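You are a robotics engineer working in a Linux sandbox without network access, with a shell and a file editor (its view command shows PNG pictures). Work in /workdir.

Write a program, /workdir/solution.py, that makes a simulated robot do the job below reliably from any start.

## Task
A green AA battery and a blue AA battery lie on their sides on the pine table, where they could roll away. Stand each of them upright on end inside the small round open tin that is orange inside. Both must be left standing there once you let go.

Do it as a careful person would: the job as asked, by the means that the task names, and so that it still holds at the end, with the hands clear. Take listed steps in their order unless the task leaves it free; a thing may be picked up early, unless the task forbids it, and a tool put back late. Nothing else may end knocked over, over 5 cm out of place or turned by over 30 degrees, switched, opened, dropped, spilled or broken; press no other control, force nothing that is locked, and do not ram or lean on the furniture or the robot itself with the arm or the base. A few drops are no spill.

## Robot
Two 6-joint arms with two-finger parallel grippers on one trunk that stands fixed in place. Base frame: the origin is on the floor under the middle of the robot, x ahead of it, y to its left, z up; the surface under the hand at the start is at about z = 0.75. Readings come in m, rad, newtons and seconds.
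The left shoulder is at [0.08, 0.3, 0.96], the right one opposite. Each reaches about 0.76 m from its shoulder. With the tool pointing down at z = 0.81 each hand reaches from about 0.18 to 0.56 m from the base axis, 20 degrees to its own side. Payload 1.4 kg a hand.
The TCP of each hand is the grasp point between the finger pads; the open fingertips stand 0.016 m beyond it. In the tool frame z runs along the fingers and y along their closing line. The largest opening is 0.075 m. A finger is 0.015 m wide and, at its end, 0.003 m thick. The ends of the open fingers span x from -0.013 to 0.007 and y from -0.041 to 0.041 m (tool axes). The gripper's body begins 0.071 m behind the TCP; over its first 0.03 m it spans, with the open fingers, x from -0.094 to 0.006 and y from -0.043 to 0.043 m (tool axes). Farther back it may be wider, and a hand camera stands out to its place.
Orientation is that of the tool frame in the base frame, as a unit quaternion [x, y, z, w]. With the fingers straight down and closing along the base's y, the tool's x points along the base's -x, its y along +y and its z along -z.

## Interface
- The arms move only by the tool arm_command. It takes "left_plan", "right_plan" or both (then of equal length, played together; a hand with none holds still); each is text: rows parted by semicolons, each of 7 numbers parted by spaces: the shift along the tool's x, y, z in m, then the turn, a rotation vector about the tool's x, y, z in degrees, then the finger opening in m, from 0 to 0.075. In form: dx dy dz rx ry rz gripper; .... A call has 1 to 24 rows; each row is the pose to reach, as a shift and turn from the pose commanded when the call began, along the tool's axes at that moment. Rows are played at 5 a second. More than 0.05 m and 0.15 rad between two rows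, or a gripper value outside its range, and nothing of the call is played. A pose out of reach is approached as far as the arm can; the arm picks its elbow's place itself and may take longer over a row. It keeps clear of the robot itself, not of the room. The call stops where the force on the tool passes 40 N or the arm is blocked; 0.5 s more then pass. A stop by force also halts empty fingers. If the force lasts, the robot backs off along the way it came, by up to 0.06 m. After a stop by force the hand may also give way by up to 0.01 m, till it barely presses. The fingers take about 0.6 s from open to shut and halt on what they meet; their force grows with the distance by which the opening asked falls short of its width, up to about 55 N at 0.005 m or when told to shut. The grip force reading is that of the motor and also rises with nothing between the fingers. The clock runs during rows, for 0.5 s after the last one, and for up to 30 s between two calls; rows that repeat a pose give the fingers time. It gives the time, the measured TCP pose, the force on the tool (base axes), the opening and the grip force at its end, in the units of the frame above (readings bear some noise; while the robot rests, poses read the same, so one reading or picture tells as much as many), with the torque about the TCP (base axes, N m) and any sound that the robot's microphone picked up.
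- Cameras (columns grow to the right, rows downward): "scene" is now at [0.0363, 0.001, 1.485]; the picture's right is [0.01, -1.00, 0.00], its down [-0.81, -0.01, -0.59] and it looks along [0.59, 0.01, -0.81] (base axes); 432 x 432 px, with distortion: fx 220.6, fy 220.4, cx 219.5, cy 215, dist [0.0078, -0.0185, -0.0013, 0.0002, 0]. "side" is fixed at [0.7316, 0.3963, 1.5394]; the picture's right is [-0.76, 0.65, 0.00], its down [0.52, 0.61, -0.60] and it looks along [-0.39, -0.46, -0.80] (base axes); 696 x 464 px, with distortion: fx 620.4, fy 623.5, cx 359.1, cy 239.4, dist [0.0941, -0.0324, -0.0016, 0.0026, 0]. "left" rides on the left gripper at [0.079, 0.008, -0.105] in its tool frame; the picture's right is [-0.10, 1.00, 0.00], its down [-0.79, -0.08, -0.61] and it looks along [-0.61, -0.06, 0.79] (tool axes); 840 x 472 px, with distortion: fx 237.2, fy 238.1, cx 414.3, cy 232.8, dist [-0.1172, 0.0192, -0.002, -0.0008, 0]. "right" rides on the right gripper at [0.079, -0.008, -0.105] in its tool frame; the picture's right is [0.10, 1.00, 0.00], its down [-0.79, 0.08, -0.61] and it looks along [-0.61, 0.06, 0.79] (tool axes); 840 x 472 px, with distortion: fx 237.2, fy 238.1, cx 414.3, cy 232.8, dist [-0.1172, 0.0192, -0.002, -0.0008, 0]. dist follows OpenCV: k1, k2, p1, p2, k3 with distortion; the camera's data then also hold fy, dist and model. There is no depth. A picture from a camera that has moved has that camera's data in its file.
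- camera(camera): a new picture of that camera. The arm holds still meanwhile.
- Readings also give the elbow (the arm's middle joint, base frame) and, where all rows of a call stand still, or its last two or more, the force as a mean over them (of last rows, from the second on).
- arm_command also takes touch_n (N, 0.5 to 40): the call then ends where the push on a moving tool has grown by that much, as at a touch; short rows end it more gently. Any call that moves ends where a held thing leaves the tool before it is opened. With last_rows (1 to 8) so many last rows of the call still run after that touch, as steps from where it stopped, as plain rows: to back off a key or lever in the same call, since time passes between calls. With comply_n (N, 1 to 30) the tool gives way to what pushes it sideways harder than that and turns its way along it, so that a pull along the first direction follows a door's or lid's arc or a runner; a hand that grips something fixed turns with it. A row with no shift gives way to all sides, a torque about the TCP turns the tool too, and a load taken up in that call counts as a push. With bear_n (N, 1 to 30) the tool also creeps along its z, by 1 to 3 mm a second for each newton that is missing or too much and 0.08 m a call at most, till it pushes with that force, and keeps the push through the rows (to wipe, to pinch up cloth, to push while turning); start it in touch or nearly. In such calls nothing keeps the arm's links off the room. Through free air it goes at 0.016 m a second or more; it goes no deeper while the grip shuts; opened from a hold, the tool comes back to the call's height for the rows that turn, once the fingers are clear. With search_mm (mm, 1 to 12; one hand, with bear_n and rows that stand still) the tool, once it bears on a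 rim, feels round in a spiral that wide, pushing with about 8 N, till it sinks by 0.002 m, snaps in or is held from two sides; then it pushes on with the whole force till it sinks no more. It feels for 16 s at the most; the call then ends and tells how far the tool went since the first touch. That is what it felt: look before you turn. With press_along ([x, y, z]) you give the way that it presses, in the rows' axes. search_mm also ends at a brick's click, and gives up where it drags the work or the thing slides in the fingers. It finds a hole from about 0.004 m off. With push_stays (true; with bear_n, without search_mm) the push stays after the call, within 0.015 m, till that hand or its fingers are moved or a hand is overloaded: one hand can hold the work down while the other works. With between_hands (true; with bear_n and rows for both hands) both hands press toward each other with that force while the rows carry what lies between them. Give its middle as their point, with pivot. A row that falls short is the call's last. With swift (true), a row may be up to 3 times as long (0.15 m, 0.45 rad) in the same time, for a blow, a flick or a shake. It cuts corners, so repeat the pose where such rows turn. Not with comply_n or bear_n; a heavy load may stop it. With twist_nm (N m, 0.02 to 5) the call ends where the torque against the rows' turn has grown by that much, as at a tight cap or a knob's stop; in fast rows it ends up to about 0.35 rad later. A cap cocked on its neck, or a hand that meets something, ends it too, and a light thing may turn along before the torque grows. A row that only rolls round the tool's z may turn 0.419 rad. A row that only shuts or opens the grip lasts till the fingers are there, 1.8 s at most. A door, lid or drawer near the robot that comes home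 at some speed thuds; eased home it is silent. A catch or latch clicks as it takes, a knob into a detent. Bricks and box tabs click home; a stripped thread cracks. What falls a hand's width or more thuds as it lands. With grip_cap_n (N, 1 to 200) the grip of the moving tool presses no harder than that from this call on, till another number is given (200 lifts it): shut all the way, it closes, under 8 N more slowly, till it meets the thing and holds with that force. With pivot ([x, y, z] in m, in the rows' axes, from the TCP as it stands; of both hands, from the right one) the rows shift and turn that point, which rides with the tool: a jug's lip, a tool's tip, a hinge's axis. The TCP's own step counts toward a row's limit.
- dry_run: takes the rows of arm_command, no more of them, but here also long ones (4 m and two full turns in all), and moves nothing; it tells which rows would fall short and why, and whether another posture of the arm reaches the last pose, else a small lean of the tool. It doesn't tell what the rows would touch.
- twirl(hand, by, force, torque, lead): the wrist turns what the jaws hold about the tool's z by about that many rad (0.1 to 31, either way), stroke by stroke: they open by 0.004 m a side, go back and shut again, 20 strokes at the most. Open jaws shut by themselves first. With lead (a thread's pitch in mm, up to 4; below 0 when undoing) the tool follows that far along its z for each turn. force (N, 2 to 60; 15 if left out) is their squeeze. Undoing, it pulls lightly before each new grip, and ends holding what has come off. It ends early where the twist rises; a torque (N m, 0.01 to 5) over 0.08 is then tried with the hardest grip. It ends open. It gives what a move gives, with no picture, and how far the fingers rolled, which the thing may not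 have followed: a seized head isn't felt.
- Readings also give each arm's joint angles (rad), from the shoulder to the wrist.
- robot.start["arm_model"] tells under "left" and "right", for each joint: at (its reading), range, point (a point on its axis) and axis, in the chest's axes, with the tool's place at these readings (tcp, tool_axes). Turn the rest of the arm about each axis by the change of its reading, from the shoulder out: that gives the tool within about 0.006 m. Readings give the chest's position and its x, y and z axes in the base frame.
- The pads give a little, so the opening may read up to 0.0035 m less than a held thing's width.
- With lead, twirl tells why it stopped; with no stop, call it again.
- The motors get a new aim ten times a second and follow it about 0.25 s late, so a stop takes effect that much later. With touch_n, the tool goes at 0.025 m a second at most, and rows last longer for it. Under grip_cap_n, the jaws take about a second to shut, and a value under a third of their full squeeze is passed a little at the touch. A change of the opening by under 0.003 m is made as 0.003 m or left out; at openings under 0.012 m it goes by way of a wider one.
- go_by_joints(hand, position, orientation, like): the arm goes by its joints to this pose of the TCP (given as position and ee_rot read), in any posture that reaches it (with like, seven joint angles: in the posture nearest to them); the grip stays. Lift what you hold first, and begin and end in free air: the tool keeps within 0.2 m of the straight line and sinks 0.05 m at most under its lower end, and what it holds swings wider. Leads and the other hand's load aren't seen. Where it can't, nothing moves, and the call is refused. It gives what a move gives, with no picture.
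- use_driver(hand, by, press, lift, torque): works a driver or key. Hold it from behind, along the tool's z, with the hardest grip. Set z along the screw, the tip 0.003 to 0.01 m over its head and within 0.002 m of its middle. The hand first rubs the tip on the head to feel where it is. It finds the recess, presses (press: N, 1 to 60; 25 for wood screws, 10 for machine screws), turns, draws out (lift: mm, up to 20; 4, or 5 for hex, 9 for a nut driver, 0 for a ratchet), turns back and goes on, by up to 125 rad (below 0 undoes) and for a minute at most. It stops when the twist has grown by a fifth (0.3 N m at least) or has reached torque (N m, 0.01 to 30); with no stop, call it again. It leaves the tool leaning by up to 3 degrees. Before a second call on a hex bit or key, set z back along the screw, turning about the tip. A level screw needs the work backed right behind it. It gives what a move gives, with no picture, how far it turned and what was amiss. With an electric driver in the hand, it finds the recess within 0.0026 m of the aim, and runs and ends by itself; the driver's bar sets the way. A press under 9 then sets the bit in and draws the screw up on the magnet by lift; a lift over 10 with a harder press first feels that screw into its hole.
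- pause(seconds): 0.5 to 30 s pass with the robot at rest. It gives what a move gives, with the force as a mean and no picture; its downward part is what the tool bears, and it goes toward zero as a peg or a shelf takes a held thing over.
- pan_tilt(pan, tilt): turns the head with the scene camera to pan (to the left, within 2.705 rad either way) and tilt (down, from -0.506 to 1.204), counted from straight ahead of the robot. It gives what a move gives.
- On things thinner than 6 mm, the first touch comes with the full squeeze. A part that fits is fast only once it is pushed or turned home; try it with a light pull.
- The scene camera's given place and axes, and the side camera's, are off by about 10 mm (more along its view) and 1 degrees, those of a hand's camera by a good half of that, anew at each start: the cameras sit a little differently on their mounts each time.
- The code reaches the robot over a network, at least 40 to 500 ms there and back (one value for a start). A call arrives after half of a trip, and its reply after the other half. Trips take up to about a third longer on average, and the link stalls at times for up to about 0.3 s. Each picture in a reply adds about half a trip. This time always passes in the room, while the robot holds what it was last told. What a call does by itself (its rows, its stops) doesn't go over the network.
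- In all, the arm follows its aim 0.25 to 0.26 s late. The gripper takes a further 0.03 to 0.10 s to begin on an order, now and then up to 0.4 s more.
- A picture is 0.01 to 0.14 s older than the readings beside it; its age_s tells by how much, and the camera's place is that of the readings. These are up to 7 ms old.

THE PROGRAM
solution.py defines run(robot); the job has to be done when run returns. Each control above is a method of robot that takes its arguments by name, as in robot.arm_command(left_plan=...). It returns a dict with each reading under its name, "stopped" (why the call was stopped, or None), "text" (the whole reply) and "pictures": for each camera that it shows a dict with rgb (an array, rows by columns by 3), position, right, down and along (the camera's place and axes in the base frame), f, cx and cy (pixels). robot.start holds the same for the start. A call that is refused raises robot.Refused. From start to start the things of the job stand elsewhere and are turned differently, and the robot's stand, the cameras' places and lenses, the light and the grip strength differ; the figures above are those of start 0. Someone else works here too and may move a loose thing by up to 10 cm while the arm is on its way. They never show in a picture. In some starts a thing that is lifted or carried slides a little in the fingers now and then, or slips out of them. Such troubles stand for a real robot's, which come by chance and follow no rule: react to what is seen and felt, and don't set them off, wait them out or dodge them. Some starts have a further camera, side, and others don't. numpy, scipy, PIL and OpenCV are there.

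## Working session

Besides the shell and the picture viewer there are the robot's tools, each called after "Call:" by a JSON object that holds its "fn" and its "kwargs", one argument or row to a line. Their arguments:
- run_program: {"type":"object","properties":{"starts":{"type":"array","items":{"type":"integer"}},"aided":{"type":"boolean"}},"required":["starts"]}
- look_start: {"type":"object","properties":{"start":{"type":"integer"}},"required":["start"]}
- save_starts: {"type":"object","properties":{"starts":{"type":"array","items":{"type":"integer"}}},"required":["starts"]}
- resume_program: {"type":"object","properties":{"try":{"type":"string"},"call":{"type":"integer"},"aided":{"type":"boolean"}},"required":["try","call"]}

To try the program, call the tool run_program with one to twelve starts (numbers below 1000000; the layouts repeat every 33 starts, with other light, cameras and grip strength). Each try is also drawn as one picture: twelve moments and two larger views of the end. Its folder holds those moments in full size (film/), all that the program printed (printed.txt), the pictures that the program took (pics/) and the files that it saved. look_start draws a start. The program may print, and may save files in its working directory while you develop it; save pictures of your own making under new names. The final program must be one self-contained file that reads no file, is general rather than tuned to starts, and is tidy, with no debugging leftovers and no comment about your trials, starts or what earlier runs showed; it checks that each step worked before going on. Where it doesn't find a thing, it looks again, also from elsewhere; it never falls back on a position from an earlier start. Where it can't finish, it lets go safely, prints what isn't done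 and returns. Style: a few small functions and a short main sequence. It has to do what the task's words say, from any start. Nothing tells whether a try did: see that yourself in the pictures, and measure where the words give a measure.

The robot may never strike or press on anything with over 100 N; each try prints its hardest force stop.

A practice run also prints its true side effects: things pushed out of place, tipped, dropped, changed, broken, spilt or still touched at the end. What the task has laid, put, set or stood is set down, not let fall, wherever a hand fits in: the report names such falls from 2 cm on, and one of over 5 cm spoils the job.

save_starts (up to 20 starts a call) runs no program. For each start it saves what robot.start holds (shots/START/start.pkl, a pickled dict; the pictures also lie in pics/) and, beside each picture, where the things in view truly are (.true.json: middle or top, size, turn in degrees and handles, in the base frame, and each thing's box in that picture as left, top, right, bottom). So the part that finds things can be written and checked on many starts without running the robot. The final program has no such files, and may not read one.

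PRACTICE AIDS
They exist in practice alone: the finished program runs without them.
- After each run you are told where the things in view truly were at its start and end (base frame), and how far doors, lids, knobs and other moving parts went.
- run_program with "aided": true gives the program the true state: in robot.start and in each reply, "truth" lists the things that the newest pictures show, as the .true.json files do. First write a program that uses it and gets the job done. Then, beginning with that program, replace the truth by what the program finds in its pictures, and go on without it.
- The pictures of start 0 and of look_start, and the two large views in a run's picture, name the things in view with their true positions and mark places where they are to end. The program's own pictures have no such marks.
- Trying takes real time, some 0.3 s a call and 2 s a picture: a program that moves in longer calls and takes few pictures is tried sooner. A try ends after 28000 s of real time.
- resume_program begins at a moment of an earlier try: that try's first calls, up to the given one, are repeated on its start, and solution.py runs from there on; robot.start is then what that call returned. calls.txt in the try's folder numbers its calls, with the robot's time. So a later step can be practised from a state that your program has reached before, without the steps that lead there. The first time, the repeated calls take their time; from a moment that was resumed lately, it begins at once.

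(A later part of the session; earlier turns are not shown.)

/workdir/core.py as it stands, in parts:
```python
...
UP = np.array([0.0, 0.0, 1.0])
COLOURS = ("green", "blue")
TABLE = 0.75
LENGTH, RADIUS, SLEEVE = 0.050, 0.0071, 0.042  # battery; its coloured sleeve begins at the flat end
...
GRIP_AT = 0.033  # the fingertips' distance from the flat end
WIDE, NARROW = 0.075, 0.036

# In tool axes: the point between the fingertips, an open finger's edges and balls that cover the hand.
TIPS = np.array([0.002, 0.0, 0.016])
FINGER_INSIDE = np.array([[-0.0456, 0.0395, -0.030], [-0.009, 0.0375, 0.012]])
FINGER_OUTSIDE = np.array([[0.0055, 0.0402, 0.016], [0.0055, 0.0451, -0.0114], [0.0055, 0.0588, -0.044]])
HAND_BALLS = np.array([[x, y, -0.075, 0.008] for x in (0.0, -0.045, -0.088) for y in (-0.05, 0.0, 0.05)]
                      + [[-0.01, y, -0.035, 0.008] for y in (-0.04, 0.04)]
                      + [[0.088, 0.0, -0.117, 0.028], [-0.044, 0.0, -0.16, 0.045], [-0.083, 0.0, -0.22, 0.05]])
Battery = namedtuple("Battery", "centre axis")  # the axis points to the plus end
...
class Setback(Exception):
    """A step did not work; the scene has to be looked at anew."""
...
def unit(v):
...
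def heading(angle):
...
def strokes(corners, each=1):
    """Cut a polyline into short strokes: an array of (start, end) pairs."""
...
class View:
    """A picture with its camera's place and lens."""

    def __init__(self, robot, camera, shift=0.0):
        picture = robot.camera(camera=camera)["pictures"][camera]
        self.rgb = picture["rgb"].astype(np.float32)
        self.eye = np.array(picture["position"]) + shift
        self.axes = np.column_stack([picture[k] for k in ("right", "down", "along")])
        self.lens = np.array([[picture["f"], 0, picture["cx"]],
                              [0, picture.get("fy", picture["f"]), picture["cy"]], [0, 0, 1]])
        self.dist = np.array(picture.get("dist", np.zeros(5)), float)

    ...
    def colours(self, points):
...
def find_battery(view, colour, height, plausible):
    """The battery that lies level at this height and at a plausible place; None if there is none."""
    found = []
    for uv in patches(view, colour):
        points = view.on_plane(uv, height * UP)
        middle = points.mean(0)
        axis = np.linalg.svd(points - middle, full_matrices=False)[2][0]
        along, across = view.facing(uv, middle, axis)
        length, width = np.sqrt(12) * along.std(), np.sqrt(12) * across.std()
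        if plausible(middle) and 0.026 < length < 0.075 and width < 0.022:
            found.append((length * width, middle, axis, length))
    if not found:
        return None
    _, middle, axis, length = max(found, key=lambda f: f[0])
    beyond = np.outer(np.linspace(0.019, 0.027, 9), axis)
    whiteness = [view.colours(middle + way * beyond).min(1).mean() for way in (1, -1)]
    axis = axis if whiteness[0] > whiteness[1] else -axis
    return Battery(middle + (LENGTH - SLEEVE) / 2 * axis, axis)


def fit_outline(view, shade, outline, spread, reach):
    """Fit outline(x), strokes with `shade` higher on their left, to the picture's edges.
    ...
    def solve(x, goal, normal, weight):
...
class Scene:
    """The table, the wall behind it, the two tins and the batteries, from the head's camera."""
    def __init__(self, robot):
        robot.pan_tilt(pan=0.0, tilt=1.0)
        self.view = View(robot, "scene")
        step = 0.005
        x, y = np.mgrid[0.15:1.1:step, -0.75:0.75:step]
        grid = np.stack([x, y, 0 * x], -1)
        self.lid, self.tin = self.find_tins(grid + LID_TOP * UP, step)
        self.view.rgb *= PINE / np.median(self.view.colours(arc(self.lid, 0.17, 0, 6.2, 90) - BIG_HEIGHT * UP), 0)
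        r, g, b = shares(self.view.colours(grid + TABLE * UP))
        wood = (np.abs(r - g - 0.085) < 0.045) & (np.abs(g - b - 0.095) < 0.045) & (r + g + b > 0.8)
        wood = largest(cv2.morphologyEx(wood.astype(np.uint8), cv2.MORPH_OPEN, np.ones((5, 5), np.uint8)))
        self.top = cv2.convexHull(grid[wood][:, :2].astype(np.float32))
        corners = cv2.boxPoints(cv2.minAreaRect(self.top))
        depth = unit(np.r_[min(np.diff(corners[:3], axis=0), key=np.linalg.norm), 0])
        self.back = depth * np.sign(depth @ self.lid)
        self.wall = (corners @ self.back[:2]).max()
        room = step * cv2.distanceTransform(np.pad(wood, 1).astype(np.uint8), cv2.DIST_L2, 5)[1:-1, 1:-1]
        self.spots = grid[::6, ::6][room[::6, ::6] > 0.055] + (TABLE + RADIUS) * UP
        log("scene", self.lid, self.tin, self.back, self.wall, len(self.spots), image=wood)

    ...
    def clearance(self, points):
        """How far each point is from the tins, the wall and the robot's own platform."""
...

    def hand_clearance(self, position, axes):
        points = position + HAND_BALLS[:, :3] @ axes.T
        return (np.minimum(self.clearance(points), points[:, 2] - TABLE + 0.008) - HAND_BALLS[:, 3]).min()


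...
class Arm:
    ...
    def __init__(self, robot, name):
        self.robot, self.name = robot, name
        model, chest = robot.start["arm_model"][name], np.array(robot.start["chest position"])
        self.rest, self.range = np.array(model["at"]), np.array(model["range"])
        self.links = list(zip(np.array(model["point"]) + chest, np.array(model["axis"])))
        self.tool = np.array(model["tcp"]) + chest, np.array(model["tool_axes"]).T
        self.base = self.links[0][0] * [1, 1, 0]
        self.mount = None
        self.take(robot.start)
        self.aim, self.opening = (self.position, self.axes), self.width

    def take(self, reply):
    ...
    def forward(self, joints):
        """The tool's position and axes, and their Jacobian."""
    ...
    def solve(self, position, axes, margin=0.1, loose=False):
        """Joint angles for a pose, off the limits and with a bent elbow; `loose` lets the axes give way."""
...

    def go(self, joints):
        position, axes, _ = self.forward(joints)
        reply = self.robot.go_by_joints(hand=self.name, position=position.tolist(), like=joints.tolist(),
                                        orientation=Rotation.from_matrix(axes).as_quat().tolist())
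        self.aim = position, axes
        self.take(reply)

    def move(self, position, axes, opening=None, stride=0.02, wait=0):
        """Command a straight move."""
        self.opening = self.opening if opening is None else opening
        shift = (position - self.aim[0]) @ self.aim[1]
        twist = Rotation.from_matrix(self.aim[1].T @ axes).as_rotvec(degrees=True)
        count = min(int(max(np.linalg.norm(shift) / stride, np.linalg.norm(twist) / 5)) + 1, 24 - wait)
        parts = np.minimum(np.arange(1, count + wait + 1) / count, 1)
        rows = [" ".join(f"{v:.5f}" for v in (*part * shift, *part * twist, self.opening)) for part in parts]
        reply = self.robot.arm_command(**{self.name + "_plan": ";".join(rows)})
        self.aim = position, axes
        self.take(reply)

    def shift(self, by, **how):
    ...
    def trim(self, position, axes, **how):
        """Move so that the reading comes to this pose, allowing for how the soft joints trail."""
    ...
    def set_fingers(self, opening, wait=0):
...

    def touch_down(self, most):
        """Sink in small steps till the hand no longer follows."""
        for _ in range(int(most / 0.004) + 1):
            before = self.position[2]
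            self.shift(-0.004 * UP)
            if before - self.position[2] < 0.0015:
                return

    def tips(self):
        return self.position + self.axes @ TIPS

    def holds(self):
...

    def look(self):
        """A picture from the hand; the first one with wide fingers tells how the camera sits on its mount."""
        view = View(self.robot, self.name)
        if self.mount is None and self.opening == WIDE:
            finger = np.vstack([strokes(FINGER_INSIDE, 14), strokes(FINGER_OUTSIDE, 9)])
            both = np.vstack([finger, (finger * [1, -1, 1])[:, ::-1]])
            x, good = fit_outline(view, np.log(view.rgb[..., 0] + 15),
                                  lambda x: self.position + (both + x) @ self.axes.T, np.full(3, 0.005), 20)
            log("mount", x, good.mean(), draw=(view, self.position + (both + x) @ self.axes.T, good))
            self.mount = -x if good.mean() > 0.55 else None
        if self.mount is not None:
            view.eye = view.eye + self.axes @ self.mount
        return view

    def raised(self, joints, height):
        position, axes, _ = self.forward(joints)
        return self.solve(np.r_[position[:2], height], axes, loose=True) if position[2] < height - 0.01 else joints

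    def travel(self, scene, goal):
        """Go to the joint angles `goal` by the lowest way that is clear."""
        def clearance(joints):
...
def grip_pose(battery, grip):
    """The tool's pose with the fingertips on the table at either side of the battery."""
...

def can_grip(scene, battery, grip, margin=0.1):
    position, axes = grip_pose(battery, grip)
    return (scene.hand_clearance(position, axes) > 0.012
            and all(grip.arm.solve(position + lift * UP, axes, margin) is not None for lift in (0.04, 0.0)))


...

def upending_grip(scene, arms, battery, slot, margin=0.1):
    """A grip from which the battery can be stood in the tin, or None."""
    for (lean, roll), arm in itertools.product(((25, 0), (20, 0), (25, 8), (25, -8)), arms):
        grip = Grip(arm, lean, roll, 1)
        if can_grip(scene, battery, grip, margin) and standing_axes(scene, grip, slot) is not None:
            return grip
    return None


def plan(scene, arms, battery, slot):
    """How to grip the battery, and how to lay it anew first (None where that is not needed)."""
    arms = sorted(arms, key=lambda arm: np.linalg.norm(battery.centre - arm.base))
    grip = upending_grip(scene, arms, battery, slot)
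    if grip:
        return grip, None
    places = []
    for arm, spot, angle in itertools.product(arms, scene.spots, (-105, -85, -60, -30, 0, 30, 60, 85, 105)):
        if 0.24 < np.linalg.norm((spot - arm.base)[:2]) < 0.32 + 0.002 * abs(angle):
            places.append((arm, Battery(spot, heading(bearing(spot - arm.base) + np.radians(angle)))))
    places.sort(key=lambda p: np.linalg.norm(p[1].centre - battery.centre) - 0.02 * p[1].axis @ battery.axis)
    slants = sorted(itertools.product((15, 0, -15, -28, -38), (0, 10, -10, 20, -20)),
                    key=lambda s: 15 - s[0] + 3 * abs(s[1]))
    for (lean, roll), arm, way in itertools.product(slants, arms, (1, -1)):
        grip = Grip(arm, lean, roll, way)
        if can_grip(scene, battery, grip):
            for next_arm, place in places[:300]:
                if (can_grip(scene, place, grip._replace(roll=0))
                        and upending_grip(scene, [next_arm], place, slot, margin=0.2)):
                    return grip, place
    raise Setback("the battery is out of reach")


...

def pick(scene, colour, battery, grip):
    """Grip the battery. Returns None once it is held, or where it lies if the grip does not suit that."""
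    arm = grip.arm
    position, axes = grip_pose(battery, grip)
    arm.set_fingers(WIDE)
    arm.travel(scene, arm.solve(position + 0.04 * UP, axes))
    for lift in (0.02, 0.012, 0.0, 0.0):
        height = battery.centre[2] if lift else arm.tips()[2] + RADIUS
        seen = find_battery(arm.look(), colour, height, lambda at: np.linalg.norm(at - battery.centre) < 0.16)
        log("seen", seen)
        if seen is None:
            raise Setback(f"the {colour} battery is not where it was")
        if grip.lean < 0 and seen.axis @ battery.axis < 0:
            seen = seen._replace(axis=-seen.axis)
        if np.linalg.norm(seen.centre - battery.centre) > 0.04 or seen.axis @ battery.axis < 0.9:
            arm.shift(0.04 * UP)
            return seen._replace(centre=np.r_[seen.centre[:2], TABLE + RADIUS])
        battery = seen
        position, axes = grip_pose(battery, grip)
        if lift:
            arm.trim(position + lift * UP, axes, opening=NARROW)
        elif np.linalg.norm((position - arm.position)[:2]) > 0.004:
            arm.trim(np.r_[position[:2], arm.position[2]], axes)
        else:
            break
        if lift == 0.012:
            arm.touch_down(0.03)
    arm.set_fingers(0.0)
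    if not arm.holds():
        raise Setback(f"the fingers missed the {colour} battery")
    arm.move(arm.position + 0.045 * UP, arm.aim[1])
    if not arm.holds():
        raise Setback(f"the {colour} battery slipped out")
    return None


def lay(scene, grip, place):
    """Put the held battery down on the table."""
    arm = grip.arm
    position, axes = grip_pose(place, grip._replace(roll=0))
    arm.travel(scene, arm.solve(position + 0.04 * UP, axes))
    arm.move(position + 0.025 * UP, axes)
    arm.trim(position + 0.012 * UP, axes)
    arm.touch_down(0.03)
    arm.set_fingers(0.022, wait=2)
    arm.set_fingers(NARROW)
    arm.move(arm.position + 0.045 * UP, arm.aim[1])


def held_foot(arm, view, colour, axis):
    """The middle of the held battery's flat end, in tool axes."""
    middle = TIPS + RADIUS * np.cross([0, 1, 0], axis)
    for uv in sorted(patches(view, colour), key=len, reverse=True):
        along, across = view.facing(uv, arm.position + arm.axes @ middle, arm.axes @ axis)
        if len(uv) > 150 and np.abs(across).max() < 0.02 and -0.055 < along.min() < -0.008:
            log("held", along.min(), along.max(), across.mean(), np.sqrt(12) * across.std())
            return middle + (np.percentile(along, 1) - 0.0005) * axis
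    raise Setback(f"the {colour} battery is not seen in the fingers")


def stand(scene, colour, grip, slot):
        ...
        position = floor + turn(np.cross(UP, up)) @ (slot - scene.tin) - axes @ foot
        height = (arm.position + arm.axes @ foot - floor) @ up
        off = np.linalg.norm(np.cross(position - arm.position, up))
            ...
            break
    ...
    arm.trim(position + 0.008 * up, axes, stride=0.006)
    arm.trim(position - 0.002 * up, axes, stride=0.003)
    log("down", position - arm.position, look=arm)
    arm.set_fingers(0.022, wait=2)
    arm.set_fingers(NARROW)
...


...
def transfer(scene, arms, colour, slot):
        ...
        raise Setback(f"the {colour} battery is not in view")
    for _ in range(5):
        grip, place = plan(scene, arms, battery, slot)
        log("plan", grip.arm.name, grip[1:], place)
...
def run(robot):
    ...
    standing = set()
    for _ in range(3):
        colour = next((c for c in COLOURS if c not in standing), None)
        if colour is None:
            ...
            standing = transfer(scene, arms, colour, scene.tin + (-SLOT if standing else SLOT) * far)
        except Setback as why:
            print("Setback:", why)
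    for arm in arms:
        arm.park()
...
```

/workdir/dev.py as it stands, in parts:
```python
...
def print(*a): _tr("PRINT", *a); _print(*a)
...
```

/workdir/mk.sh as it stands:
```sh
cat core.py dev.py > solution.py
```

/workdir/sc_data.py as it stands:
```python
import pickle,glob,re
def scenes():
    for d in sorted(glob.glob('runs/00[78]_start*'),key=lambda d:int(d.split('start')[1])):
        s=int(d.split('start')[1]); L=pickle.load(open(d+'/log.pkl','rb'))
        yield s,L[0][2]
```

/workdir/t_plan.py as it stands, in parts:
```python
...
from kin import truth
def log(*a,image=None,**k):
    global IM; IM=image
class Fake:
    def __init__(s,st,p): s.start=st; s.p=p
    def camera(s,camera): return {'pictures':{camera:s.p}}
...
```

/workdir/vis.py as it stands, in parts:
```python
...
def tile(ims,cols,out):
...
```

View /workdir/v/a.png

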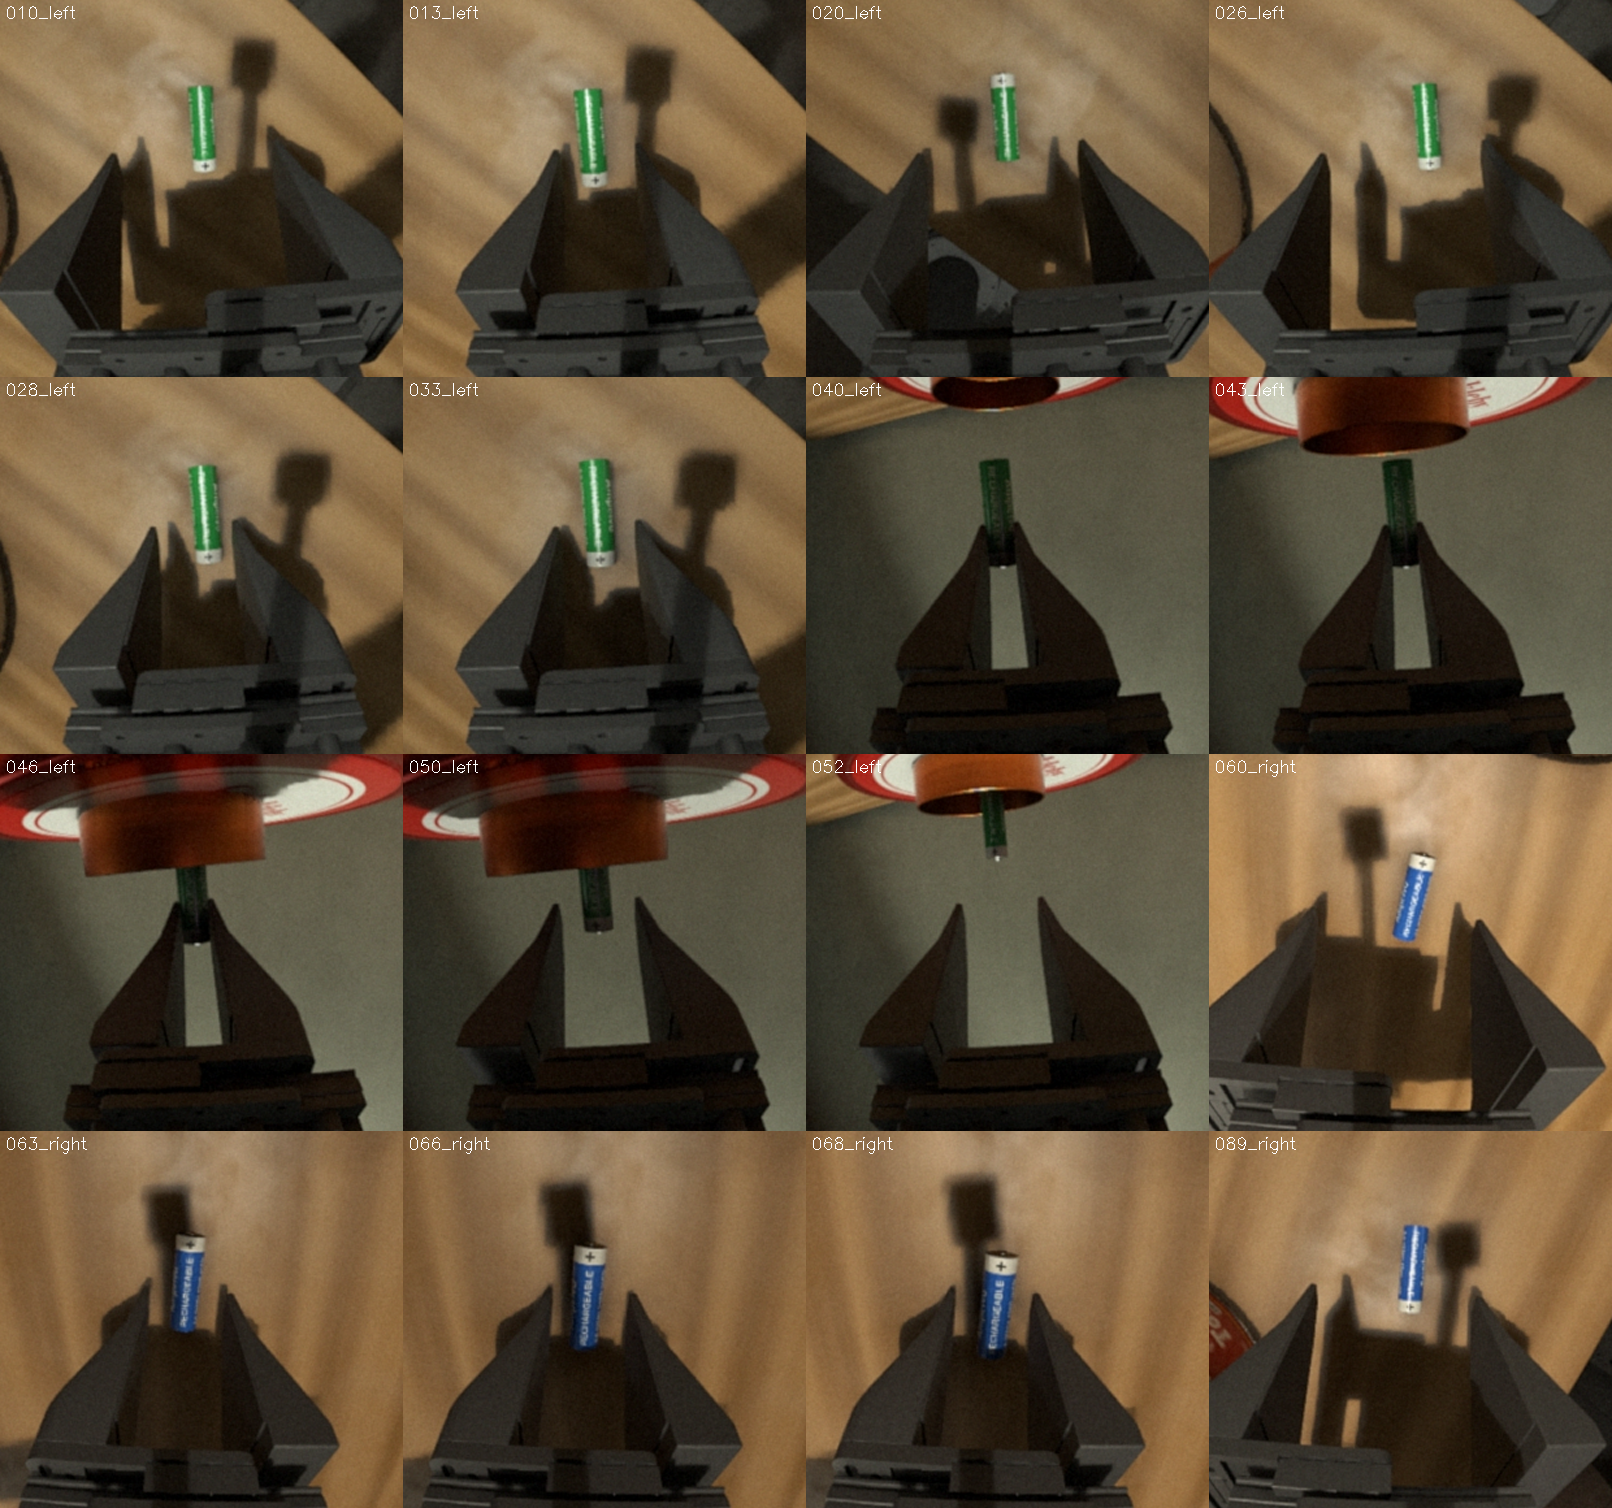

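```bash
cd /workdir && python3 - <<'EOF'
s=open('core.py').read()
def rep(a,b,n=1):
    global s
    assert s.count(a)>=1,a
    s=s.replace(a,b)
def between(a,b,new):
    global s
    i=s.index(a); j=s.index(b,i); s=s[:i]+new+s[j:]
rep('''    def __init__(self, robot, camera, shift=0.0):
        picture = robot.camera(camera=camera)["pictures"][camera]
''','''    def __init__(self, reply, camera):
        picture = reply["pictures"][camera]
''')
rep('np.array(picture["position"]) + shift','np.array(picture["position"])')
rep('View(robot, "scene")','View(robot.camera(camera="scene"), "scene")')
between("    beyond = np.outer(","    axis = axis if whiteness",'''    side = unit(np.cross(axis, view.eye - middle))
    band = np.array([a * axis + b * side for a in np.linspace(0.020, 0.027, 8) for b in np.linspace(-0.005, 0.005, 7)])
    whiteness = [(end.min(1) / (end.max(1) + 60)).mean() for end in view.colours(middle + np.array([band, -band]))]
    log("white", np.array(whiteness))
''')
rep("WIDE, NARROW = 0.075, 0.036","OPEN, AJAR = 0.038, 0.030  # openings to take a battery and to leave it")
rep('''FINGER_INSIDE = np.array([[-0.0456, 0.0395, -0.030], [-0.009, 0.0375, 0.012]])
FINGER_OUTSIDE = np.array([[0.0055, 0.0402, 0.016], [0.0055, 0.0451, -0.0114], [0.0055, 0.0588, -0.044]])''',
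'''FINGER_INSIDE = np.array([[-0.0456, 0.002, -0.030], [-0.009, 0.0, 0.012]])
FINGER_OUTSIDE = np.array([[0.0055, 0.0027, 0.016], [0.0055, 0.0076, -0.0114], [0.0055, 0.0213, -0.044]])''')
rep("an open finger's edges","a shut finger's edges")
rep('''        self.mount = None
        self.take(robot.start)
        self.aim, self.opening = (self.position, self.axes), self.width
''','''        self.mount, self.mount_support = np.zeros(3), 0.55
        self.take(robot.start)
        self.aim, self.opening = (self.position, self.axes), self.width
        self.calibrate(View(robot.start, name))
''')
between("    def go(self, joints):","    def move(",'''    def go(self, goal):
        """Go by the joints, in pieces short enough to keep to the straight line between the angles."""
        pieces = int(np.abs(goal - self.joints).max() / 1.2) + 1
        for joints in np.linspace(self.joints, goal, pieces + 1)[1:]:
            position, axes, _ = self.forward(joints)
            reply = self.robot.go_by_joints(hand=self.name, position=position.tolist(), like=joints.tolist(),
                                            orientation=Rotation.from_matrix(axes).as_quat().tolist())
            self.aim = position, axes
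            self.take(reply)

''')
between("    def touch_down(","    def tips(",'''    def sink(self, lowest):
        """Go down in small steps to this height, or till the hand rests on something."""
        heights = [np.inf, self.position[2]]
        while heights[-1] > lowest + 0.001:
            self.shift(-min(0.004, heights[-1] - lowest + 0.001) * UP)
            heights.append(self.position[2])
            if heights[-3] - heights[-1] < 0.0025:
                return self.shift(0.004 * UP)

''')
between("    def look(self):","    def raised(",'''    def calibrate(self, view):
        """Tell from the open fingers' edges how the camera sits on its mount; keep the best fit."""
        finger = np.vstack([strokes(FINGER_INSIDE, 14), strokes(FINGER_OUTSIDE, 9)]) + [0, self.width / 2, 0]
        both = np.vstack([finger, (finger * [1, -1, 1])[:, ::-1]])
        x, good = fit_outline(view, np.log(view.rgb[..., 0] + 15),
                              lambda x: self.position + (both + x) @ self.axes.T, np.full(3, 0.005), 20)
        log("mount", x, good.mean(), draw=(view, self.position + (both + x) @ self.axes.T, good))
        if good.mean() > self.mount_support:
            self.mount, self.mount_support = -x, good.mean()

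    def look(self):
        view = View(self.robot.camera(camera=self.name), self.name)
        if self.mount_support < 0.85 and self.opening >= OPEN:
            self.calibrate(view)
        view.eye = view.eye + self.axes @ self.mount
        return view

''')
rep('''def can_grip(scene, battery, grip, margin=0.1):
    position, axes = grip_pose(battery, grip)
    return (scene.hand_clearance(position, axes) > 0.012
''','''def can_grip(scene, battery, grip, margin=0.1, room=0.012):
    position, axes = grip_pose(battery, grip)
    return (scene.hand_clearance(position, axes, room) > 0
''')
rep('''    def hand_clearance(self, position, axes):
        points = position + HAND_BALLS[:, :3] @ axes.T
        return (np.minimum(self.clearance(points), points[:, 2] - TABLE + 0.008) - HAND_BALLS[:, 3]).min()''',
'''    def hand_clearance(self, position, axes, room=0.0):
        """How far the hand is from the table, and from other things beyond the `room` left round them."""
        points = position + HAND_BALLS[:, :3] @ axes.T
        return (np.minimum(self.clearance(points) - room, points[:, 2] - TABLE - 0.004) - HAND_BALLS[:, 3]).min()''')
rep('''def upending_grip(scene, arms, battery, slot, margin=0.1):''','''def upending_grip(scene, arms, battery, slot, **reserve):''')
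rep("can_grip(scene, battery, grip, margin) and","can_grip(scene, battery, grip, **reserve) and")
rep('''                if (can_grip(scene, place, grip._replace(roll=0))
                        and upending_grip(scene, [next_arm], place, slot, margin=0.2)):''','''                if (can_grip(scene, place, grip._replace(roll=0), room=0.03)
                        and upending_grip(scene, [next_arm], place, slot, margin=0.2, room=0.03)):''')
between("def pick(","def held_foot(",'''def pick(scene, colour, battery, grip):
    """Grip the battery. Returns None once it is held, or how it lies if the grip does not suit that."""
    arm, planned = grip.arm, battery
    position, axes = grip_pose(battery, grip)
    aside = unit((battery.centre - scene.lid) * [1, 1, 0])
    arm.set_fingers(OPEN)
    arm.travel(scene, arm.solve(position + 0.045 * UP + 0.015 * aside, axes, loose=True))
    for lift in (0.025, 0.014, 0.0, 0.0):
        height = TABLE + RADIUS if lift else arm.tips()[2] + RADIUS
        battery = find_battery(arm.look(), colour, height, lambda at: np.linalg.norm(at - planned.centre) < 0.05)
        log("seen", battery)
        if battery is None:
            raise Setback(f"the {colour} battery is not where it was")
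        if grip.lean < 0 and battery.axis @ planned.axis < 0:
            battery = Battery(battery.centre - (LENGTH - SLEEVE) * battery.axis, -battery.axis)
        if battery.axis @ planned.axis < 0.9:
            arm.shift(0.04 * UP)
            return planned._replace(axis=battery.axis)
        position, axes = grip_pose(battery, grip)
        if lift:
            arm.trim(position + lift * UP, axes)
        elif np.linalg.norm((position - arm.position)[:2]) > 0.004:
            arm.trim(np.r_[position[:2], arm.position[2]], axes)
        else:
            break
        if lift == 0.014:
            arm.sink(position[2] - 0.02)
    arm.set_fingers(0.0)
    if not arm.holds():
        raise Setback(f"the fingers missed the {colour} battery")
    arm.move(arm.position + 0.045 * UP, arm.aim[1])
    if not arm.holds():
        raise Setback(f"the {colour} battery slipped out")
    return None


def lay(scene, grip, place):
    """Put the held battery down on the table."""
    arm = grip.arm
    position, axes = grip_pose(place, grip._replace(roll=0))
    arm.travel(scene, arm.solve(position + 0.045 * UP, axes, loose=True))
    arm.move(position + 0.025 * UP, axes)
    arm.trim(position + 0.014 * UP, axes)
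    arm.sink(position[2] - 0.02)
    arm.set_fingers(0.02, wait=2)
    arm.set_fingers(OPEN)
    arm.move(arm.position + 0.045 * UP, arm.aim[1])


''')
rep('''    arm.trim(position - 0.002 * up, axes, stride=0.003)
''','''    arm.sink(position[2] - 0.0035)
''')
rep('''    arm.set_fingers(0.022, wait=2)
    arm.set_fingers(NARROW)
    log("open"''','''    arm.set_fingers(0.02, wait=2)
    arm.set_fingers(AJAR)
    log("open"''')
rep('''        except Setback as why:
            print("Setback:", why)
''','''        except (Setback, robot.Refused) as why:
            print("Setback:", why)
            for arm in arms:
                if arm.position[2] < 0.9:
                    arm.move(arm.position + 0.05 * UP, arm.aim[1])
''')
rep("for _ in range(3):\n        colour","for _ in range(5):\n        colour")
open('core.py','w').write(s)
t=open('t_plan.py').read()
t=t.replace("def log(*a,image=None,**k):\n    global IM; IM=image","def log(*a,image=None,**k):\n    global IM\n    if image is not None: IM=image")
open('t_plan.py','w').write(t)
EOF
python3 t_plan.py 1 | sed 's/tin err.*wall[^|]*//' ; sh mk.sh
```

```text
0 | g 6mm 1d l(20, 0, 1)  0.0s | b 8mm 1d r(15, 0, -1) mv0.09 0.0s
1 | g 17mm 6d l(20, 0, 1)  0.0s | b 12mm 6d r(25, 0, 1)  0.0s
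2 | g 11mm 2d l(25, 0, 1)  0.0s | b 13mm 1d r(25, 0, 1)  0.0s
3 | g 6mm 0d l(15, 0, 1) mv0.09 0.1s | b 13mm 177d r(-15, 0, -1) mv0.06 0.2s
4 | g 13mm 6d r(25, 0, 1)  0.0s | b 12mm 5d r(25, 0, 1)  0.0s
5 | g 9mm 2d l(25, 0, 1)  0.0s | b 6mm 3d r(25, 0, 1)  0.0s
6 | g 16mm 2d l(25, 0, 1)  0.0s | b 17mm 4d r(-15, 0, -1) mv0.08 0.1s
7 | g 12mm 0d l(20, 0, 1)  0.0s | b 2mm 0d r(15, 0, 1) mv0.07 0.1s
8 | g 32mm 1d l(-15, 0, -1) mv0.05 0.2s | b 29mm 3d l(25, 0, 1)  0.0s
9 | g 9mm 4d l(0, 0, 1) mv0.08 0.0s | b 15mm 5d r(-38, 0, -1) mv0.07 0.2s
10 | g 4mm 7d l(0, 0, -1) mv0.09 0.1s | b 10mm 0d r(25, 0, 1)  0.0s
11 | g 2mm 3d l(-28, 0, -1) mv0.07 0.1s | b 5mm 2d r(-15, 0, -1) mv0.09 0.1s
12 | g 20mm 1d l(-15, 0, -1) mv0.08 0.0s | b 15mm 3d r(-28, 0, -1) mv0.06 0.2s
13 | g 21mm 7d l(0, 0, 1) mv0.06 0.1s | b 4mm 0d r(25, 0, 1)  0.0s
14 | g 30mm 5d l(-15, 0, 1) mv0.05 0.2s | b 32mm 8d r(0, 0, 1) mv0.05 0.1s
17 | g 9mm 3d l(-28, 0, 1) mv0.08 0.1s | b 13mm 1d r(-28, 0, 1) mv0.11 0.2s
18 | g 11mm 3d l(25, 0, 1)  0.0s | b 15mm 1d r(-28, 0, 1) mv0.50 0.4s
20 | g 25mm 1d l(-28, 0, 1) mv0.14 0.0s | b 25mm 5d r(-28, 0, -1) mv0.39 1.5s
21 | g 27mm 3d l(0, 0, -1) mv0.07 0.1s | b 20mm 1d r(15, 0, 1) mv0.06 0.1s
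23 | g 8mm 3d r(-15, 0, 1) mv0.08 0.1s | b 5mm 4d r(15, 0, 1) mv0.07 0.1s
24 | g 3mm 2d l(0, -10, 1) mv0.09 0.8s | b 16mm 6d r(-28, 0, -1) mv0.07 0.2s
25 | g 12mm 0d l(0, 0, -1) mv0.07 0.1s | b 6mm 2d r(25, 0, 1)  0.0s
27 | g 14mm 3d l(25, 0, 1)  0.0s | b 14mm 2d r(15, 0, -1) mv0.11 0.1s
31 | g 22mm 4d l(0, 0, 1) mv0.08 0.1s | b 23mm 1d r(25, 0, 1)  0.0s
```

Call:
{"fn": "run_program", "kwargs": {
  "starts": [0,1,2,3],
  "aided": true
}}

```text
start 0: the program ran to its end; ended at 224 s after 181 calls; force stops 0; side effects: none; picture: runs/010_start0/film.png
truly, at the start (base frame, m): rechargeable aa battery middle [0.468, 0.178, 0.757], turned 43.0 degrees; round pick tin middle [0.624, 0.03, 0.84], turned 0.0 degrees; rechargeable aa battery middle [0.578, -0.149, 0.757], turned 85.0 degrees; lid middle [0.644, 0.03, 0.82], turned 0.0 degrees; eraser middle [0.754, 0.25, 0.756], turned 0.0 degrees; tin of toffees middle [0.644, 0.03, 0.788], turned 0.0 degrees
truly, at the end (base frame, m): rechargeable aa battery middle [0.468, 0.178, 0.757], turned 43.0 degrees; round pick tin middle [0.624, 0.03, 0.84], turned 0.0 degrees; rechargeable aa battery middle [0.578, -0.149, 0.757], turned 85.0 degrees
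Setback: the green battery does not stay put
Setback: the green battery does not stay put
Setback: the green battery does not stay put
Setback: the green battery does not stay put
Setback: the green battery does not stay put
standing: []

start 1: the program ran to its end; ended at 205 s after 246 calls; force stops 0; side effects: none; picture: runs/010_start1/film.png
truly, at the start (base frame, m): rechargeable aa battery middle [0.456, 0.312, 0.757], turned -45.0 degrees; round pick tin middle [0.52, 0.073, 0.84], turned 0.0 degrees; rechargeable aa battery middle [0.515, -0.135, 0.757], turned -97.0 degrees; lid middle [0.54, 0.073, 0.82], turned 0.0 degrees; eraser middle [0.65, 0.293, 0.756], turned 0.0 degrees; tin of toffees middle [0.54, 0.073, 0.788], turned 0.0 degrees; pick tin lid middle [0.7, -0.107, 0.753], turned 0.0 degrees
truly, at the end (base frame, m): rechargeable aa battery middle [0.535, 0.075, 0.858], turned 95.0 degrees; round pick tin middle [0.52, 0.073, 0.84], turned 0.0 degrees; rechargeable aa battery middle [0.452, -0.222, 0.757], turned -83.0 degrees
Setback: the green battery does not stay put
Setback: the blue battery does not stay put
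Setback: the blue battery does not stay put
Setback: the blue battery does not stay put
standing: ['green']

start 2: the program ran to its end; ended at 155 s after 166 calls; force stops 0; side effects: none; picture: runs/010_start2/film.png
truly, at the start (base frame, m): rechargeable aa battery middle [0.359, 0.169, 0.757], turned -112.0 degrees; round pick tin middle [0.52, -0.099, 0.84], turned 0.0 degrees; rechargeable aa battery middle [0.309, -0.358, 0.757], turned -29.0 degrees; lid middle [0.54, -0.099, 0.82], turned 0.0 degrees; tin of toffees middle [0.54, -0.099, 0.788], turned 0.0 degrees; pick tin lid middle [0.7, -0.279, 0.753], turned 0.0 degrees; eraser middle [0.65, 0.121, 0.756], turned 0.0 degrees
truly, at the end (base frame, m): rechargeable aa battery middle [0.359, 0.169, 0.757], turned -112.0 degrees; round pick tin middle [0.52, -0.099, 0.84], turned 0.0 degrees; rechargeable aa battery middle [0.309, -0.358, 0.757], turned -29.0 degrees
Setback: the green battery does not stay put
Setback: the green battery does not stay put
Setback: the green battery does not stay put
Setback: the green battery does not stay put
Setback: the green battery does not stay put
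standing: []

start 3: the program ran to its end; ended at 222 s after 210 calls; force stops 0; side effects: none; picture: runs/010_start3/film.png
truly, at the start (base frame, m): rechargeable aa battery middle [0.455, 0.209, 0.757], turned 3.0 degrees; round pick tin middle [0.541, -0.02, 0.84], turned 0.0 degrees; rechargeable aa battery middle [0.537, -0.246, 0.757], turned -153.0 degrees; eraser middle [0.671, 0.2, 0.756], turned 0.0 degrees; lid middle [0.561, -0.02, 0.82], turned 0.0 degrees; tin of toffees middle [0.561, -0.02, 0.788], turned 0.0 degrees; pick tin lid middle [0.721, -0.2, 0.753], turned 0.0 degrees
truly, at the end (base frame, m): rechargeable aa battery middle [0.556, -0.019, 0.858], turned 118.0 degrees; round pick tin middle [0.541, -0.02, 0.84], turned 0.0 degrees; rechargeable aa battery middle [0.537, -0.246, 0.757], turned -153.0 degrees
Setback: the green battery does not stay put
Setback: the green battery does not stay put
Setback: the green battery does not stay put
Setback: the green battery does not stay put
standing: ['green']
```

```bash
cd /workdir && grep -E "white|seen|plan|pic" runs/010_start0/trace.txt | head -16 | cut -c1-150; grep -h mount runs/010*/trace.txt | head -12; python3 mt.py v/a.png 6 1.5 330,120,520,300 $(for s in 0 1 2 3; do ls runs/010_start$s/pics/*left.png | grep -v 000_ | head -3; done)
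```

```text
  #8 pic scene [[0.468, 0.178, 0.757] y43.0 t0] [[0.578, -0.149, 0.757] y85.0 t0]
white [0.3029 0.623 ]
plan left (20, 0, 1) None
  #12 pic left [[0.468, 0.178, 0.757] y43.0 t0] [[0.578, -0.149, 0.757] y85.0 t0]
white [0.5106 0.531 ]
seen Battery(centre=array([0.458 , 0.171 , 0.7571]), axis=array([-0.7604, -0.6495,  0.    ]))
plan left (25, 0, 1) None
  #18 pic left [[0.468, 0.178, 0.757] y43.0 t0] [[0.578, -0.149, 0.757] y85.0 t0]
white [0.2441 0.6998]
seen Battery(centre=array([0.4713, 0.17  , 0.7571]), axis=array([ 0.7887,  0.6148, -0.    ]))
plan left (20, 0, 1) None
  #24 pic left [[0.468, 0.178, 0.757] y43.0 t0] [[0.578, -0.149, 0.757] y85.0 t0]
white [0.5034 0.5142]
seen Battery(centre=array([0.4582, 0.1708, 0.7571]), axis=array([-0.7598, -0.6501, -0.    ]))
plan left (25, 0, 1) None
  #30 pic left [[0.468, 0.178, 0.757] y43.0 t0] [[0.578, -0.149, 0.757] y85.0 t0]
mount [-0.0015  0.0018  0.0067] 0.9688
mount [-0.0028  0.0015  0.0004] 1.0
mount [-0.0081  0.0036  0.0064] 0.9062
mount [-0.0026  0.0045  0.0068] 0.9375
mount [-0.0026 -0.0013 -0.0023] 0.9688
mount [0.0032 0.005  0.0001] 0.9531
mount [-0.0022 -0.0045  0.0002] 1.0
mount [-0.0029 -0.0049 -0.007 ] 1.0
```

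View /workdir/v/a.png

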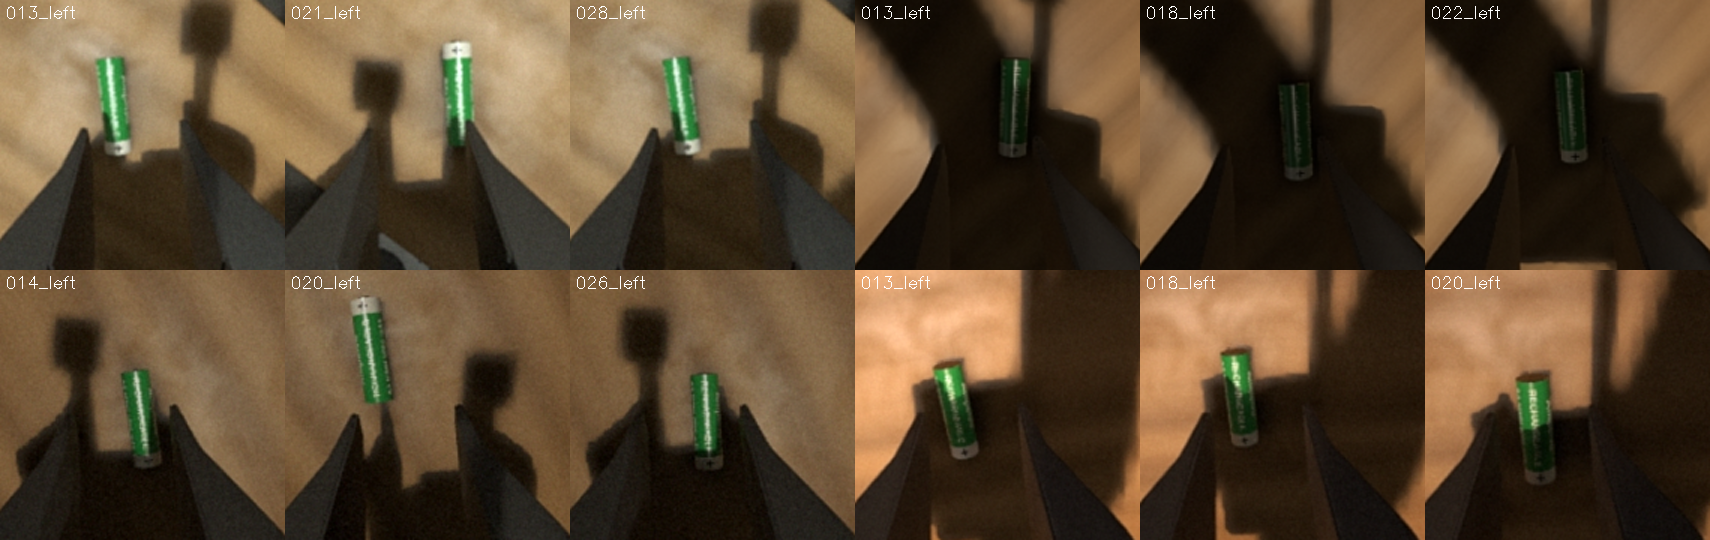

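```bash
cd /workdir && cat > t_pol.py <<'EOF'
exec(open('core.py').read())
import pickle,glob,sys
def log(*a,**k): pass
np.set_printoptions(precision=2,suppress=True,linewidth=200)
class Fake:
    def __init__(s,p): s.p=p
    def camera(s,camera): return {'pictures':{camera:s.p}}
    def pan_tilt(s,**k): pass
D=[]
for d in sorted(glob.glob('runs/0*/log.pkl')):
    if int(d[5:8])<7: continue
    seen=set()
    for n,cam,p,T,st in pickle.load(open(d,'rb')):
        B=[t for t in T if 'batt' in t['name'] and t['centre'][2]<.76]
        if cam=='scene':
            try: v=Scene(Fake(p)).view
            except Setback: continue
        else:
            v=View({'pictures':{cam:p}},cam); pos,ax,w,m=st[cam]
            if w<.03: continue
            if m is not None: v.eye=v.eye+ax@m
        for t in B:
            c=np.array(t['centre'])
            if cam!='scene' and np.linalg.norm(c-pos)>.1: continue
            key=(cam,*np.round(v.eye,2),*c)
            if key in seen: continue
            seen.add(key)
            b=[b for b in (find_battery(v,col,.757,lambda at:np.linalg.norm(at-c)<.05) for col in COLOURS) if b]
            if not b: print('miss',d,n); continue
            b=b[0]; mid=b.centre-.004*b.axis; a=b.axis*np.sign(b.axis@heading(np.radians(t['yaw'])))
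            side=unit(np.cross(a,v.eye-mid))
            g=np.array([[[mid+way*al*a+ac*side for ac in np.arange(-14,15)*1e-3] for al in np.arange(15,34)*1e-3] for way in(1,-1)])
            D.append((d,n,cam,v.colours(g),np.degrees(np.arccos(a@heading(np.radians(t['yaw']))))))
pickle.dump(D,open('pol.pkl','wb')); print(len(D))
EOF
python3 t_pol.py; cat > t_pol2.py <<'EOF'
import pickle,numpy as np
np.set_printoptions(precision=2,suppress=True,linewidth=200)
D=pickle.load(open('pol.pkl','rb'))
def ev(name,f):
    for sc in(True,False):
        m=np.array([f(c[0])-f(c[1]) for d,n,cam,c,e in D if (cam=='scene')==sc])
        print(name,'scene' if sc else 'hand ',len(m),'wrong',(m<0).sum(),'low',np.sort(m)[:5],'med',np.median(m).round(2))
def parts(c,a0=6,a1=12):
    c=c[a0:a1]; return c[:,9:20].mean((0,1)),c[:,1:5].mean((0,1)),c[:,24:28].mean((0,1))
ratio=lambda c:c.min()/(c.max()+10)
ev('ratio',lambda c:(lambda b,l,r:ratio(b)-min(ratio(l),ratio(r)))(*parts(c)))
ev('ratio-mean',lambda c:(lambda b,l,r:ratio(b)-(ratio(l)+ratio(r))/2)(*parts(c)))
ev('ratio0',lambda c:ratio(parts(c)[0]))
lm=lambda c:np.log(c.min()+10)
ev('bright',lambda c:(lambda b,l,r:lm(b)-(lm(l)+lm(r))/2)(*parts(c)))
ev('both',lambda c:(lambda b,l,r:(lm(b)-(lm(l)+lm(r))/2)*.3+ratio(b)-min(ratio(l),ratio(r)))(*parts(c)))
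ev('both2',lambda c:(lambda b,l,r:(lm(b)-(lm(l)+lm(r))/2)*.3+ratio(b)-(ratio(l)+ratio(r))/2)(*parts(c)))
print('angle err',np.percentile([e for d,n,cam,c,e in D if cam!='scene'],[50,90,100]))
EOF
python3 t_pol2.py
```

```text
114
ratio scene 61 wrong 4 low [-0.03 -0.03 -0.   -0.    0.  ] med 0.15
ratio hand  53 wrong 2 low [-0.13 -0.05  0.    0.    0.01] med 0.2
ratio-mean scene 61 wrong 6 low [-0.04 -0.02 -0.01 -0.01 -0.  ] med 0.15
ratio-mean hand  53 wrong 4 low [-0.12 -0.05 -0.02 -0.02  0.  ] med 0.2
ratio0 scene 61 wrong 1 low [-0.02  0.    0.    0.01  0.02] med 0.17
ratio0 hand  53 wrong 3 low [-0.16 -0.02 -0.    0.01  0.01] med 0.14
bright scene 61 wrong 0 low [0.09 0.1  0.14 0.14 0.15] med 0.6
bright hand  53 wrong 5 low [-0.39 -0.29 -0.26 -0.15 -0.03] med 0.66
both scene 61 wrong 1 low [-0.01  0.04  0.06  0.07  0.07] med 0.3
both hand  53 wrong 4 low [-0.11 -0.03 -0.03 -0.01  0.02] med 0.37
both2 scene 61 wrong 0 low [0.02 0.04 0.04 0.05 0.07] med 0.3
both2 hand  53 wrong 4 low [-0.09 -0.04 -0.03 -0.02  0.02] med 0.39
angle err [1.68 2.87 5.14]
```

```bash
cd /workdir && cat >> t_pol2.py <<'EOF'
import cv2
from vis import tile
f=lambda c:(lambda b,l,r:(lm(b)-(lm(l)+lm(r))/2)*.3+ratio(b)-min(ratio(l),ratio(r)))(*parts(c))
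H=sorted([d for d in D if d[2]!='scene'],key=lambda d:f(d[3][0])-f(d[3][1]))[:10]+sorted([d for d in D if d[2]=='scene'],key=lambda d:f(d[3][0])-f(d[3][1]))[:5]
ims=[]
for d,n,cam,c,e in H:
    im=np.vstack([c[0][::-1],c[1]]); im=(255*(im/255)**.7).astype(np.uint8)[...,::-1]
    im=cv2.resize(im,None,fx=9,fy=9,interpolation=cv2.INTER_NEAREST); cv2.putText(im,f'{d[5:-8]} {n}',(5,18),0,.55,(255,255,255),1); ims.append(cv2.copyMakeBorder(im,2,2,2,2,0))
tile(ims,5,'v/a.png')
EOF
python3 t_pol2.py >/dev/null
```

```text
(no output)
```

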